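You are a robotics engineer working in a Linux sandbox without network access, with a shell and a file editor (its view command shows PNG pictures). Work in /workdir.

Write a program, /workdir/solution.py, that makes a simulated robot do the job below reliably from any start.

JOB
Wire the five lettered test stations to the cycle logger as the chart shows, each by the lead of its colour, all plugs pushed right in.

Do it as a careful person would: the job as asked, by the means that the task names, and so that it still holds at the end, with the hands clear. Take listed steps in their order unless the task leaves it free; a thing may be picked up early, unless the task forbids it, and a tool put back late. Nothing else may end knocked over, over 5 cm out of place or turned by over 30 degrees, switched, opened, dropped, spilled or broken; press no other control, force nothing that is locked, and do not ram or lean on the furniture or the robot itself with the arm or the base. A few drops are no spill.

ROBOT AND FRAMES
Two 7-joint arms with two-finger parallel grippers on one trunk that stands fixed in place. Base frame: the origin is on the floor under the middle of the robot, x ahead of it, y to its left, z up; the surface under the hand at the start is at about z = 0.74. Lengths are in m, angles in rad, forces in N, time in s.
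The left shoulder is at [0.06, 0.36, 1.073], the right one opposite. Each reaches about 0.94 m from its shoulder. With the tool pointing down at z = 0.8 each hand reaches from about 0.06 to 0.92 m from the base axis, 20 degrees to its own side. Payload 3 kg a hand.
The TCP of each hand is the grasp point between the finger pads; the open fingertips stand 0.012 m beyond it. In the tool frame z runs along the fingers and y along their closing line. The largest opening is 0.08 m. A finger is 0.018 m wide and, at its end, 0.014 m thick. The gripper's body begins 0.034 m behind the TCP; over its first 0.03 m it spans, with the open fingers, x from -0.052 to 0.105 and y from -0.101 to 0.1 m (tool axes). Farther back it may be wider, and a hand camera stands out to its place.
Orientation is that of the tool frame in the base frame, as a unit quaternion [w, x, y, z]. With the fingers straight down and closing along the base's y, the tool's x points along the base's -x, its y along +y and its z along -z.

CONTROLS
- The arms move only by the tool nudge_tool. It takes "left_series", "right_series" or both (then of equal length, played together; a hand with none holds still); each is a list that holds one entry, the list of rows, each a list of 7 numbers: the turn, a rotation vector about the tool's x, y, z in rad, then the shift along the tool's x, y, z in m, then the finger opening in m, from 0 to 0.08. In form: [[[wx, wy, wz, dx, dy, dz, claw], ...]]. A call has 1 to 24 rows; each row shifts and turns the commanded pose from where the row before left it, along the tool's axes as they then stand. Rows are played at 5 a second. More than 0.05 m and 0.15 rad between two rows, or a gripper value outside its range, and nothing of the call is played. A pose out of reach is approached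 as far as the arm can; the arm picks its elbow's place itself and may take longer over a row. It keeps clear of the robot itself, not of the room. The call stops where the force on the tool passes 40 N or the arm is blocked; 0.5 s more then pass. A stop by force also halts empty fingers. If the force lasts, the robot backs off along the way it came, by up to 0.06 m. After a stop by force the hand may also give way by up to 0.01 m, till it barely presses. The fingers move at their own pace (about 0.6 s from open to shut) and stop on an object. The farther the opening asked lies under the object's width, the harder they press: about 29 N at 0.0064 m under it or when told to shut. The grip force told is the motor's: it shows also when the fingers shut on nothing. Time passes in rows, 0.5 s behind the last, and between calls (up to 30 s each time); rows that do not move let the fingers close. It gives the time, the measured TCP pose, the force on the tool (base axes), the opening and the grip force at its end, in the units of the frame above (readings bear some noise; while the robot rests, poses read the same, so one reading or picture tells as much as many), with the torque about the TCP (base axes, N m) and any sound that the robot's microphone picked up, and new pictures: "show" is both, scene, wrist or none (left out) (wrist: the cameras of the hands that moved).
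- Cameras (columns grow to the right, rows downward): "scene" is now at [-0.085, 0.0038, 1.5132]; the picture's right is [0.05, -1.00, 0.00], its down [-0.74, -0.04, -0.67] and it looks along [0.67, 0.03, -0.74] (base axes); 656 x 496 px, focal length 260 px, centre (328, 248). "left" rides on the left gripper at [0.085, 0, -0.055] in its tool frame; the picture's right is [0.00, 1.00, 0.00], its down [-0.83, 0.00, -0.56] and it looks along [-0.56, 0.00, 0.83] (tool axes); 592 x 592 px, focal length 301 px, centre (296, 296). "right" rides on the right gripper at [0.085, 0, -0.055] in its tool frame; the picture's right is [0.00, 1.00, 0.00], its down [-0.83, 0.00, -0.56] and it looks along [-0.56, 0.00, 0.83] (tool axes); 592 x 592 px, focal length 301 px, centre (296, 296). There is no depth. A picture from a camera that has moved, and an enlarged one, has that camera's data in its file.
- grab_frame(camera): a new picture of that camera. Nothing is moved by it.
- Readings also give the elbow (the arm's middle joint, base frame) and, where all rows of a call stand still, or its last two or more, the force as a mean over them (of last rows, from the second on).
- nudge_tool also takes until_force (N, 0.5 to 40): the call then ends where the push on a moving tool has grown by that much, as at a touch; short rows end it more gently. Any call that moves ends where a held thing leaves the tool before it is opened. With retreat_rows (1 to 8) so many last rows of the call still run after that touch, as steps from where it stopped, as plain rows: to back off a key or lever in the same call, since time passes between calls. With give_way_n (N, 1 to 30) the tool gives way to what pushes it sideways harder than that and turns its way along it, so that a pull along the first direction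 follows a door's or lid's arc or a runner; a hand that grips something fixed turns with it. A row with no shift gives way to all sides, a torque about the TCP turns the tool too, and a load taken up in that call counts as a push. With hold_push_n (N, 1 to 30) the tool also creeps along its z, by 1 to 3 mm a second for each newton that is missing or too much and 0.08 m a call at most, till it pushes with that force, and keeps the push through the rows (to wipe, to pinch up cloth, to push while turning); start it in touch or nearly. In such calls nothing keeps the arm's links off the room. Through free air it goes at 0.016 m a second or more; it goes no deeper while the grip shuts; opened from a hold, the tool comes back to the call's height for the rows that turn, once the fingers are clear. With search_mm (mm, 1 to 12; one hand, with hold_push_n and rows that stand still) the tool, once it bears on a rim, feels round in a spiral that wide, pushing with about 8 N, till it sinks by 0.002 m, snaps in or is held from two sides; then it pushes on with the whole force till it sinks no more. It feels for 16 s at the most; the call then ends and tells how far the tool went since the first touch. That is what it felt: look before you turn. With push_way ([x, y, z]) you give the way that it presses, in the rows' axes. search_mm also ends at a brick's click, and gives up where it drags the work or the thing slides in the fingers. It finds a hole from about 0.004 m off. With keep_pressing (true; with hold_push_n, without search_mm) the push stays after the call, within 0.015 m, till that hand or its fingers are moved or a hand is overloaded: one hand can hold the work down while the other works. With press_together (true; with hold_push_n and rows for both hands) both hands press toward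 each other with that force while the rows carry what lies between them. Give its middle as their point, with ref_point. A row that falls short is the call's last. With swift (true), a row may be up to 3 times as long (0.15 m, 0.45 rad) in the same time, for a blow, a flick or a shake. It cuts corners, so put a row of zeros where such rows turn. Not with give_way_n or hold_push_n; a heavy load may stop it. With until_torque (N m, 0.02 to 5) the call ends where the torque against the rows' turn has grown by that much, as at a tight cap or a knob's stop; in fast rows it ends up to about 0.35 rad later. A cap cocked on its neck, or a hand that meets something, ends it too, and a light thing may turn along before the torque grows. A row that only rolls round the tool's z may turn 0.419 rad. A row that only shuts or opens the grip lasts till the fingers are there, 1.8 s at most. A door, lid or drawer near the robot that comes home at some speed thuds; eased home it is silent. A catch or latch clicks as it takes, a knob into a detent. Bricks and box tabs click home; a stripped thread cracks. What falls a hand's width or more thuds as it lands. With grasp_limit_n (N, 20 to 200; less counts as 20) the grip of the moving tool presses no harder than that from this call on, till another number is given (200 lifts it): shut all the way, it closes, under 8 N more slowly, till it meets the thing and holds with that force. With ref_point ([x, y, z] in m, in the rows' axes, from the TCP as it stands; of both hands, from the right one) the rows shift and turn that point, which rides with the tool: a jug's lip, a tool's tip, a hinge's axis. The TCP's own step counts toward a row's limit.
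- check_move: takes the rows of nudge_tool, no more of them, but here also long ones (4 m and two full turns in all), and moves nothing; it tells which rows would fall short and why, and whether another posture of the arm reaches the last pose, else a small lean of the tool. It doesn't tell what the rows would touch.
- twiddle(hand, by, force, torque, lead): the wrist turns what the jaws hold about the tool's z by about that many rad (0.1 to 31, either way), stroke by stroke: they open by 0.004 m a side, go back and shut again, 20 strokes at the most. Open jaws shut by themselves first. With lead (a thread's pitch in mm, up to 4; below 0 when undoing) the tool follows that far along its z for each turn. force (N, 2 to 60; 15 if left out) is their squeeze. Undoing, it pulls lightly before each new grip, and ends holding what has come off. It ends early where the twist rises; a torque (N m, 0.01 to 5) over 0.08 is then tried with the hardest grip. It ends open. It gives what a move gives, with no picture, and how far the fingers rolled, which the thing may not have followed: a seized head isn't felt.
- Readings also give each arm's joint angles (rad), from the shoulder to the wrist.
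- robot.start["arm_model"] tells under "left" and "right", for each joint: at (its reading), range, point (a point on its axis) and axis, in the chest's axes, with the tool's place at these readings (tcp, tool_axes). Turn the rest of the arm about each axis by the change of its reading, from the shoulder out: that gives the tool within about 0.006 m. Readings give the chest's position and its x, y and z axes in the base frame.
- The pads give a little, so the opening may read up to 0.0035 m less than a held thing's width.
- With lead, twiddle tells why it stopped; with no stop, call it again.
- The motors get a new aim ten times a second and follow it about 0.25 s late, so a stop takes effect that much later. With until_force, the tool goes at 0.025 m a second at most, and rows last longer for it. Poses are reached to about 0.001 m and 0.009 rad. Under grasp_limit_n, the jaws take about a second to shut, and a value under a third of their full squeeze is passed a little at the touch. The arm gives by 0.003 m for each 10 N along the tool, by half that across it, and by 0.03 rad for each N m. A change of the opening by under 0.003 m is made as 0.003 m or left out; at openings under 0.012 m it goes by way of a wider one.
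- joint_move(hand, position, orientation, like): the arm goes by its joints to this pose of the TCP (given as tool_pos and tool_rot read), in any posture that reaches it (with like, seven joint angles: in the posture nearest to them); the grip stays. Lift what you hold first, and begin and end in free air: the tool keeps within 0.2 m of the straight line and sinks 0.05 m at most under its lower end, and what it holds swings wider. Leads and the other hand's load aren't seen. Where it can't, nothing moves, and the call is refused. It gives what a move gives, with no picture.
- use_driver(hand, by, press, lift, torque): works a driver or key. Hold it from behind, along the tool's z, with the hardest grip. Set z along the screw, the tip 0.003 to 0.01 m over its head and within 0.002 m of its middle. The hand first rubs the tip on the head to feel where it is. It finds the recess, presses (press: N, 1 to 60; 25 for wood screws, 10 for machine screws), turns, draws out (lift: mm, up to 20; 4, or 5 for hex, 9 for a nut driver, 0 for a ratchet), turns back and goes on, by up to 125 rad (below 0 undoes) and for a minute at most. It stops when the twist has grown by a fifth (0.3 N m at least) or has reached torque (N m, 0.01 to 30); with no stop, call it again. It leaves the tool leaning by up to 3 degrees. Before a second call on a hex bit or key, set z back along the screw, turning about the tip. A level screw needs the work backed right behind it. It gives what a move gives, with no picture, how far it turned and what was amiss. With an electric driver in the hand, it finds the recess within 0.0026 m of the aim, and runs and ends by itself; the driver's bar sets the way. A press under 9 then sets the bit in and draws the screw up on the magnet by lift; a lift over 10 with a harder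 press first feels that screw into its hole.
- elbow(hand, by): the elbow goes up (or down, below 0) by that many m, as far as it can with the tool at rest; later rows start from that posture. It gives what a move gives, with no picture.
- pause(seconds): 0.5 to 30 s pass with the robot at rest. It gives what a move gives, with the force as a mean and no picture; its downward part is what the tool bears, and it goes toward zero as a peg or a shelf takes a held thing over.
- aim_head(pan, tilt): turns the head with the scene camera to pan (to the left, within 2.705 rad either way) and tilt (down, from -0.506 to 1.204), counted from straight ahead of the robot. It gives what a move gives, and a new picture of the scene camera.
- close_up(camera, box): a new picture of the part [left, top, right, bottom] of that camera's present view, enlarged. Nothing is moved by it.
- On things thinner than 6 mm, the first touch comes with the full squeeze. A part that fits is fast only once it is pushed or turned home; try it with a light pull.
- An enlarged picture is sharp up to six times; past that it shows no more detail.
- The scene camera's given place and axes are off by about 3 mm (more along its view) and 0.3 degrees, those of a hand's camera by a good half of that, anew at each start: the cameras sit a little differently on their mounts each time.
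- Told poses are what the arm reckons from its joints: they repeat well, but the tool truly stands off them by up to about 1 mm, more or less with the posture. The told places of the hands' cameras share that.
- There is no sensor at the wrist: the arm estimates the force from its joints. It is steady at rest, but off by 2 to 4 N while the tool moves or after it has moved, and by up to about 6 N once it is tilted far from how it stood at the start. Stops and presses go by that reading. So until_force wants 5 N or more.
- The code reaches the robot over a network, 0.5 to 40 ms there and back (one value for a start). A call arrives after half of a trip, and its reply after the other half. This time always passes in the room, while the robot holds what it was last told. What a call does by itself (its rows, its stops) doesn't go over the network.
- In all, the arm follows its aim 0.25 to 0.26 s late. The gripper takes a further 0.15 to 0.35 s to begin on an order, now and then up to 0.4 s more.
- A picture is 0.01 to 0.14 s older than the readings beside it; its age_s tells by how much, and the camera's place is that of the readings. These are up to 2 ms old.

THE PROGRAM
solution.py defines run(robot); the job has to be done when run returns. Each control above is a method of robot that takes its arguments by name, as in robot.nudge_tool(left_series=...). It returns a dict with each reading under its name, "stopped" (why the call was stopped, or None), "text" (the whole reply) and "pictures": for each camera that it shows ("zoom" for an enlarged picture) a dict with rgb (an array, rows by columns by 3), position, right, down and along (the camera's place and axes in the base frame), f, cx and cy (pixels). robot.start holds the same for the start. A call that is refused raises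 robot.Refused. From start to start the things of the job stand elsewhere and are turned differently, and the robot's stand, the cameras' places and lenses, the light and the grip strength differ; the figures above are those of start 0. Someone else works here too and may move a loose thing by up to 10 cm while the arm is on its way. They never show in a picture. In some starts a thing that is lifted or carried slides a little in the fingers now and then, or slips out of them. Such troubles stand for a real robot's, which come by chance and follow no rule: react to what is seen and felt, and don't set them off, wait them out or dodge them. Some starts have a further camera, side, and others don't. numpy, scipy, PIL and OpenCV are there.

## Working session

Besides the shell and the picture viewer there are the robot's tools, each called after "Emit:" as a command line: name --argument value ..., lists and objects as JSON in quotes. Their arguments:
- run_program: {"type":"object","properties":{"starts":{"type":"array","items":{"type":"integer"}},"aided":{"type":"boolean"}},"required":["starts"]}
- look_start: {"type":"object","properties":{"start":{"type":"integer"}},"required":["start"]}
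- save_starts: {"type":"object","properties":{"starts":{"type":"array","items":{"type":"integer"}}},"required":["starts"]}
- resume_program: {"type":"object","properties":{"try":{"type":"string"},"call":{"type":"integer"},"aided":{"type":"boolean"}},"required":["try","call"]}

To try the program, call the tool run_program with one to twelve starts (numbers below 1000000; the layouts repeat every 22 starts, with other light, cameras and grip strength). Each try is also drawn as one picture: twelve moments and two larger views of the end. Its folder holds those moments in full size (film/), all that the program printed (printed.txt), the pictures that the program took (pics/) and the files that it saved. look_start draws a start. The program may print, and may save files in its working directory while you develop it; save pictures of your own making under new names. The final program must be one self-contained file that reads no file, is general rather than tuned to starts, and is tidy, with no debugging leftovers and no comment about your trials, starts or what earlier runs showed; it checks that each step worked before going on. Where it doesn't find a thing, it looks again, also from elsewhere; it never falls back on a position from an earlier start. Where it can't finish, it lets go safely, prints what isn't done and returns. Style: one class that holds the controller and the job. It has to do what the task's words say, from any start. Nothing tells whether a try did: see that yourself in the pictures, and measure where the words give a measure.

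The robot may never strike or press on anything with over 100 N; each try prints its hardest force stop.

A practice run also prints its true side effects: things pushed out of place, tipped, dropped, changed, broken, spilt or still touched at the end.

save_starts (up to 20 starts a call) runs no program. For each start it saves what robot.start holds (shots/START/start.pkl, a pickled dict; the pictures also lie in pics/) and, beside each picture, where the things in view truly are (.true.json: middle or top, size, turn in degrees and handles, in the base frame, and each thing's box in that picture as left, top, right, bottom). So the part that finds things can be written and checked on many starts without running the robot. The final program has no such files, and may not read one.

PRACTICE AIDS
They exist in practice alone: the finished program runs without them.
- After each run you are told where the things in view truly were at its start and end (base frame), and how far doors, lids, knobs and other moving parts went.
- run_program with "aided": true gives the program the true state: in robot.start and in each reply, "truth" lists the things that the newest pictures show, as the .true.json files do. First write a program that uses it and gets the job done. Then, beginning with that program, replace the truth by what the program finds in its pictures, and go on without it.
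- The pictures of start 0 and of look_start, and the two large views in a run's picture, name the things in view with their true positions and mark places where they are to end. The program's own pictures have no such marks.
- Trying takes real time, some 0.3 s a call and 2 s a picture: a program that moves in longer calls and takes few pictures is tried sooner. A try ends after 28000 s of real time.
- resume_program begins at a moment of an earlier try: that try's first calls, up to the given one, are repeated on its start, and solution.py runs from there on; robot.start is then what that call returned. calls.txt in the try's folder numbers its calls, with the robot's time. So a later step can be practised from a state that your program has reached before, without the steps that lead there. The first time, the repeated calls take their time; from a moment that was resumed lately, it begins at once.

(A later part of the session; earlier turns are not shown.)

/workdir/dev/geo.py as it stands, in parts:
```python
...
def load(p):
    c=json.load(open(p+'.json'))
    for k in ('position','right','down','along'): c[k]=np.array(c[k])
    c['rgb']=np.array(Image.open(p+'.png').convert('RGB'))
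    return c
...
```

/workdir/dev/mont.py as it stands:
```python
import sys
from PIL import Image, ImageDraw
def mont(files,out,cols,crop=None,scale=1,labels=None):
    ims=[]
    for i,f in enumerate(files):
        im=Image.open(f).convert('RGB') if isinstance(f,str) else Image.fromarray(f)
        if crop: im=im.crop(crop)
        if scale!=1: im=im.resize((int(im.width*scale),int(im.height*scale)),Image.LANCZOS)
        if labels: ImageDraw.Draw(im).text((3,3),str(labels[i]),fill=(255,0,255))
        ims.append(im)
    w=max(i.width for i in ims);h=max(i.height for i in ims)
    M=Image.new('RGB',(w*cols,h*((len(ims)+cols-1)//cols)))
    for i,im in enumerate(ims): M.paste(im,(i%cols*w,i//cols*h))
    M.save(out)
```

View /workdir/dev/m1.png

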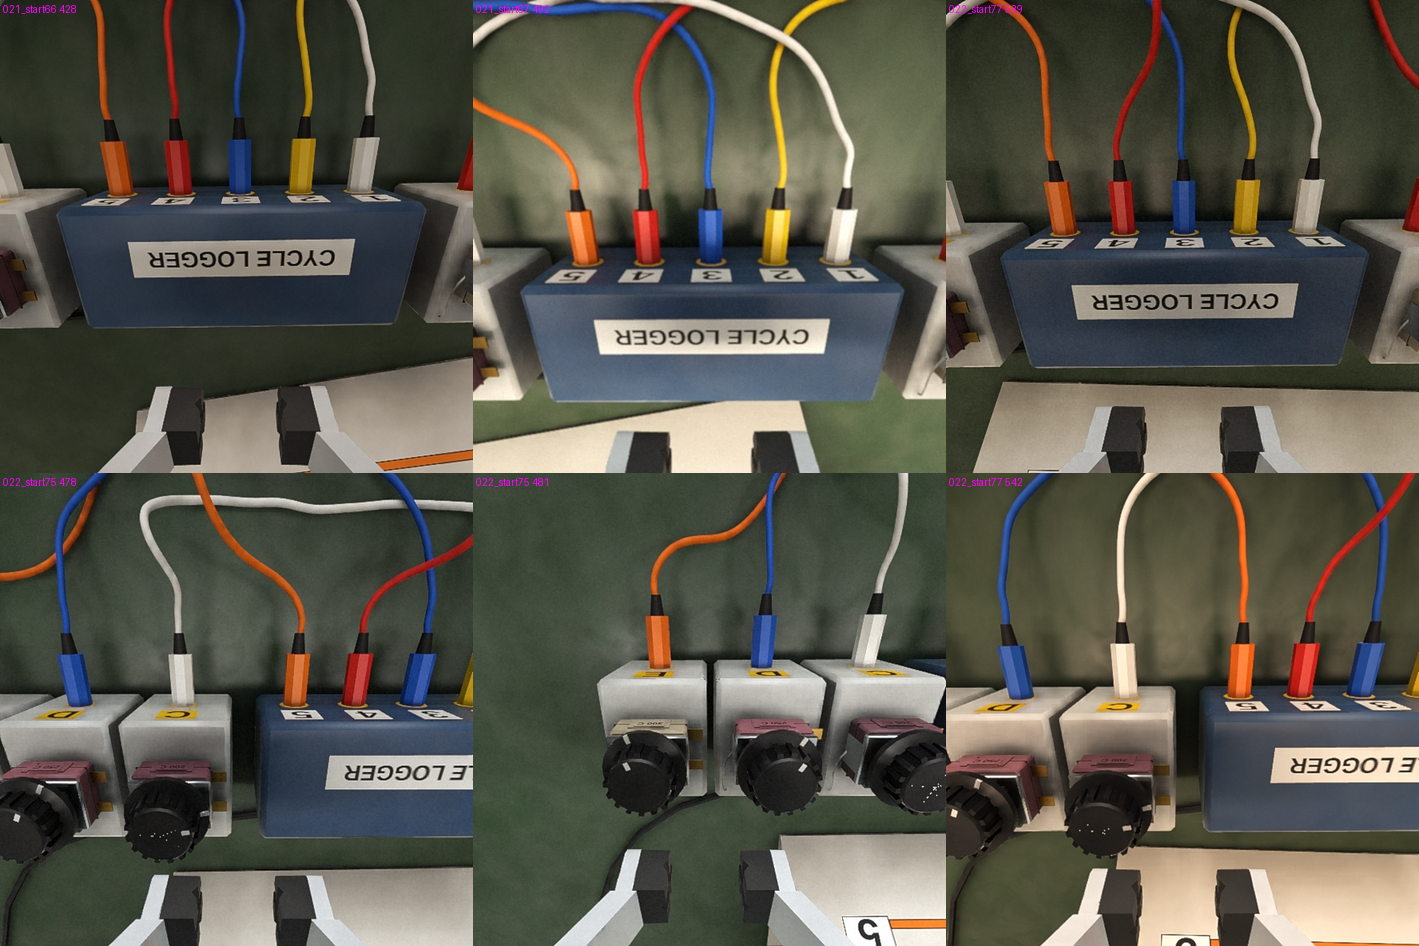

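```bash
cd /workdir/dev && cat > t_moves.py <<'E'
import glob,json,re
import numpy as np
for run in sorted(glob.glob('../runs/02[012]_start*'),key=lambda r:int(r.split('start')[1])):
    calls=[l.split() for l in open(run+'/calls.txt')]
    fs=iter(sorted(glob.glob(run+'/pics/*_zoom.json')+glob.glob(run+'/pics/*_scene.json'))[1:])
    seq=[];t=0
    for c in calls:
        d=float(c[1])-t;t=float(c[1])
        if c[3] in('close_up','aim_head'):
            f=next(fs);z=json.load(open(f))['position'][2]
            seq.append(('H' if z>1.3 else 'L' if z<.88 else 'V',int(c[0]),f[-13:-10]))
        else: seq.append(('j' if c[3]=='joint_move' else 'n',int(c[0]),round(d,1)))
    s=''.join(x[0] for x in seq)
    idx=[m.start() for m in re.finditer('HH',s)][3:]
    moves=[seq[a+2:b] for a,b in zip(idx,idx[1:]+[len(seq)])]
    ins=[m for m in moves if any(x[0]=='L' for x in m)]
    odd=[]
    for m in moves:
        k=''.join(x[0] for x in m)
        if 'L' in k:
            tail=k[k.index('L'):].split('V')[0]
            if re.search('Ln{4,}L',tail) or len(tail[tail.rindex('L'):].replace('j',''))>21: odd.append(('ins',m[0][1],tail))
        else:
            d=[x[2] for x in m[k.rindex('V')+1:] if x[0]=='n']
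            # a move that was laid down has a second feel-down of about 2.7 s followed by the opening row
            ok=any(2.2<a<3.3 and b<1.35 for a,b in zip(d[5:],d[6:]))
            if not ok or k.count('V')>1: odd.append(('lay',m[0][1],k.count('V'),d))
    print(run[8:],'heads',sum(c[3]=='aim_head' for c in calls),'moves',len(moves),'insert',len(ins),*odd,sep=' ')
E
python t_moves.py
```

```text
020_start56 heads 1 moves 16 insert 10
020_start57 heads 1 moves 18 insert 10
020_start58 heads 1 moves 14 insert 10
020_start59 heads 1 moves 18 insert 10 ('lay', 218, 2, [3.0, 3.9, 4.0, 2.7, 0.7, 1.1, 0.9, 1.5, 0.7, 2.7, 1.1, 4.9, 0.9, 2.5]) ('lay', 238, 2, [4.8, 3.9, 4.0, 2.8, 0.7, 1.1, 1.0, 1.9, 0.7, 2.7, 1.3, 4.9, 0.9, 2.5, 0.9]) ('lay', 259, 2, [4.3, 3.9, 3.9, 2.7, 1.1, 1.0, 6.1, 0.7, 2.7, 2.1, 4.9, 0.9, 4.1])
020_start60 heads 1 moves 16 insert 10
020_start61 heads 1 moves 14 insert 10
020_start62 heads 1 moves 13 insert 10 ('lay', 55, 1, [2.0, 3.9, 4.1, 0.7, 4.6, 0.9, 2.3])
020_start63 heads 1 moves 17 insert 10
020_start64 heads 1 moves 18 insert 11
020_start65 heads 1 moves 17 insert 12
021_start66 heads 1 moves 13 insert 10
021_start67 heads 1 moves 14 insert 11 ('ins', 324, 'LnnnnnnnnnnnnLnnnnnnnnnnnLnnnnnnnnnnnnnnnnnnnnj')
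021_start68 heads 1 moves 14 insert 10
021_start69 heads 1 moves 14 insert 10
021_start70 heads 1 moves 15 insert 10
021_start71 heads 1 moves 15 insert 10 ('lay', 279, 1, [2.7, 3.9, 3.9, 2.7, 1.1, 1.2, 1.1, 4.0, 0.9, 2.7])
022_start72 heads 1 moves 12 insert 10
022_start73 heads 1 moves 18 insert 11
022_start74 heads 1 moves 17 insert 10 ('lay', 68, 1, [2.0, 4.0, 3.8, 2.8, 1.1, 1.3, 2.9, 2.1, 0.8, 2.1, 1.1, 2.7, 1.5, 4.9, 0.9, 2.8])
022_start75 heads 1 moves 15 insert 10 ('lay', 200, 1, [2.0, 3.9, 4.6, 2.7, 1.2, 1.3, 4.8, 8.6, 0.8, 4.1, 1.0, 2.7, 1.5, 4.9, 0.9, 3.7])
022_start76 heads 1 moves 15 insert 10
022_start77 heads 1 moves 18 insert 10
```

```bash
cd /workdir && md5sum solution.py runs/022_start77/solution.py; wc -l solution.py; grep -n -E "open\(|imwrite|truth|note|pickle|print\(|^class |^import|^from|time\." solution.py; awk 'length>120' solution.py | wc -l; grep -n "#" solution.py | cut -c1-170; python - <<'E'
import ast,re
src=open('/workdir/solution.py').read();t=ast.parse(src)
names=[n.name for n in ast.walk(t) if isinstance(n,(ast.FunctionDef,ast.ClassDef))]+[x.id for n in t.body if isinstance(n,ast.Assign) for x in n.targets if isinstance(x,ast.Name)]+[a.asname or a.name for n in t.body if isinstance(n,(ast.Import,ast.ImportFrom)) for a in n.names]
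print('used once only:',[n for n in set(names) if len(re.findall(r'\b'+n+r'\b',src))<2])
E
```

```text
ba46dfccff8bd0b2dbdec606a6b538f0  solution.py
ba46dfccff8bd0b2dbdec606a6b538f0  runs/022_start77/solution.py
1647 solution.py
7:import collections
8:import functools
9:import itertools
10:import math
11:import random
13:import cv2
14:import numpy as np
15:from scipy.ndimage import gaussian_filter1d, minimum_filter1d
16:from scipy.optimize import linear_sum_assignment
17:from scipy.sparse import csgraph, csr_matrix
18:from scipy.spatial.transform import Rotation
869:class Wiring:
1635:            print(f"The robot refused a call: {refusal}")
1641:            print("Not done: nothing is wired, as the sockets and the chart could not be read.")
1643:            print(f"Not done: the {self.wanted[socket]} lead is not in socket {socket + 1} from the left.")
0
26:# Plug: an octagonal body with a pin in front and a black boot behind. Its frame
27:# lies in the middle of the body, with x toward the pin.
35:# Range of hue and least saturation.
39:# Rig: a row of boxes whose front faces carry a socket, ringed in yellow, under each label.
48:# Gripper: outline of one shut pad against its finger, in the tool frame.
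62:# ---------------------------------------------------------------- geometry
128:# ---------------------------------------------------------------- image tools
208:# ---------------------------------------------------------------- hand camera
226:# ---------------------------------------------------------------- sockets and labels
334:# ---------------------------------------------------------------- chart
399:# ---------------------------------------------------------------- plugs
623:# ---------------------------------------------------------------- order of work
624:# A place is the (x, y, yaw) of a plug seen from above, in the rig's axes with x = 0 at its face.
625:# A line is a row of such points as complex numbers. A lead has the places of its two plugs and
626:# the bytes of its line from pin to pin as it was seen, if it was. A tie says that one
627:# lead passes under another, and how often it passes over it first, from each of its ends.
633:# The x at which a plug can be laid aside, and the yaw away from its mate that its cord then gives it.
634:# To TOWED_X it is not carried but drawn by its cord.
731:    # A plug that is taken past its mate throws a curl into the cord; one taken far off drags the mate.
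816:# ---------------------------------------------------------------- hand shape
862:# A way to take hold of a lead. behind is how far behind the middle of the plug the fingers are,
863:# yaw the way in which the lead runs toward the plug once they have shut on it.
867:# ---------------------------------------------------------------- the robot and its job
884:        self.sockets = None     # the ten sockets from left to right
885:        self.yaw = 0.0          # the way in which plugs go in
886:        self.wanted = {}        # socket number -> lead colour
887:        self.rings = {}         # socket number -> its middle as measured when it got its plug
889:        self.sights = []        # the head camera's newest pictures of the bench, with their colour maps
890:        self.leads = {}         # the leads as last seen, by the numbers of their colours
893:        self.trail = []         # the poses by which the held plug has come
894:        self.misses = []        # the grasps that failed
895:        self.laid_aside = collections.Counter()     # by colour
896:        self.snags = collections.Counter()          # by colour
897:        self.failures = collections.Counter()       # by hand and colour
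899:    # ------------------------------------------------------------ motion
983:    # ------------------------------------------------------------ cameras
1041:    # ------------------------------------------------------------ the rig and the chart
1151:    # ------------------------------------------------------------ finding plugs
1211:            # What stands off the bench is seen farther from the camera than it is.
1241:    # ------------------------------------------------------------ taking hold
1306:    # ------------------------------------------------------------ moving plugs about the bench
1396:    # ------------------------------------------------------------ plugging in
1487:    # ------------------------------------------------------------ inspection
1538:    # ------------------------------------------------------------ the job
1554:            # Only plugs are left whose mates are not to be seen. Plugging one in draws its mate out.
used once only: ['__init__']
```

```bash
cd /workdir/dev && cat > t_retry.py <<'E'
import glob,json,re
from mont import mont
ims=[];lab=[]
def seq(s):
    run=glob.glob(f'../runs/02[012]_start{s}')[0]
    calls=[l.split() for l in open(run+'/calls.txt') if l.split()[3] in('close_up','aim_head')]
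    fs=sorted(glob.glob(run+'/pics/*_zoom.json')+glob.glob(run+'/pics/*_scene.json'))[1:]
    return [(int(c[0]),f[:-4]+'png',json.load(open(f))['position']) for c,f in zip(calls,fs)]
for s in (64,65,67,73):
    S=seq(s);visits=[];prev=False
    for c,f,p in S:
        low=p[2]<.88
        if low and not prev: visits.append([])
        if low: visits[-1].append((c,f,p))
        prev=low
    for i,v in enumerate(visits):
        if any(abs(w[0][2][1]-v[0][2][1])<.012 for w in visits[i+1:]):
            print(s,[(c,round(p[1],3)) for c,_,p in v])
            for c,f,p in ([v[0]] if len(v)<3 else [v[0],v[-1]]): ims.append(f);lab.append(f'{s} call {c}')
for s,c0 in ((71,279),(62,55)):
    S=seq(s);k=[c for c,_,_ in S].index([c for c,_,_ in S if c>=c0][0])
    y=S[k][2][1]
    for j in (k,k+3): ims.append(S[j][1]);lab.append(f'{s} call {S[j][0]}')
    for j in ((k-2,k+1) if y>.06 else (k-1,k+2)): 
        if s==71: ims.append(S[j][1]);lab.append(f'{s} call {S[j][0]}')
mont(ims,'m1.png',4,scale=.52,labels=lab)
E
python t_retry.py
```

```text
64 [(377, 0.196)]
65 [(284, 0.29)]
65 [(311, 0.29), (313, 0.29), (315, 0.291)]
67 [(336, 0.044), (349, 0.045), (361, 0.045)]
73 [(420, 0.025)]
```

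View /workdir/dev/m1.png

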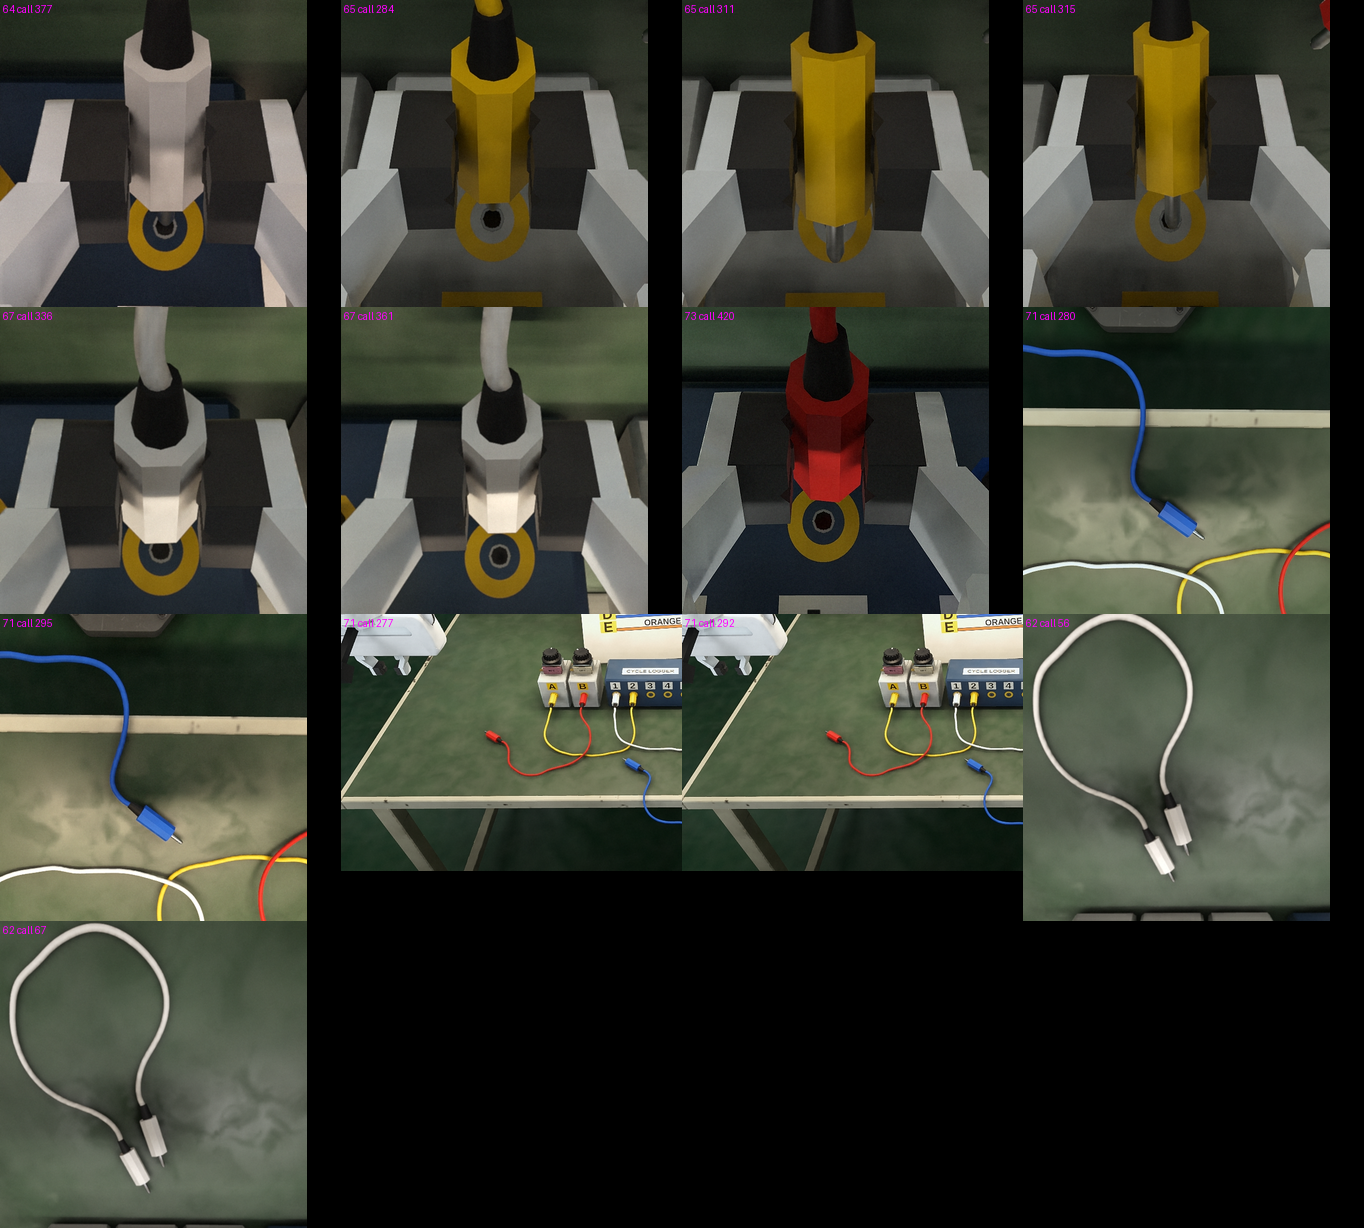

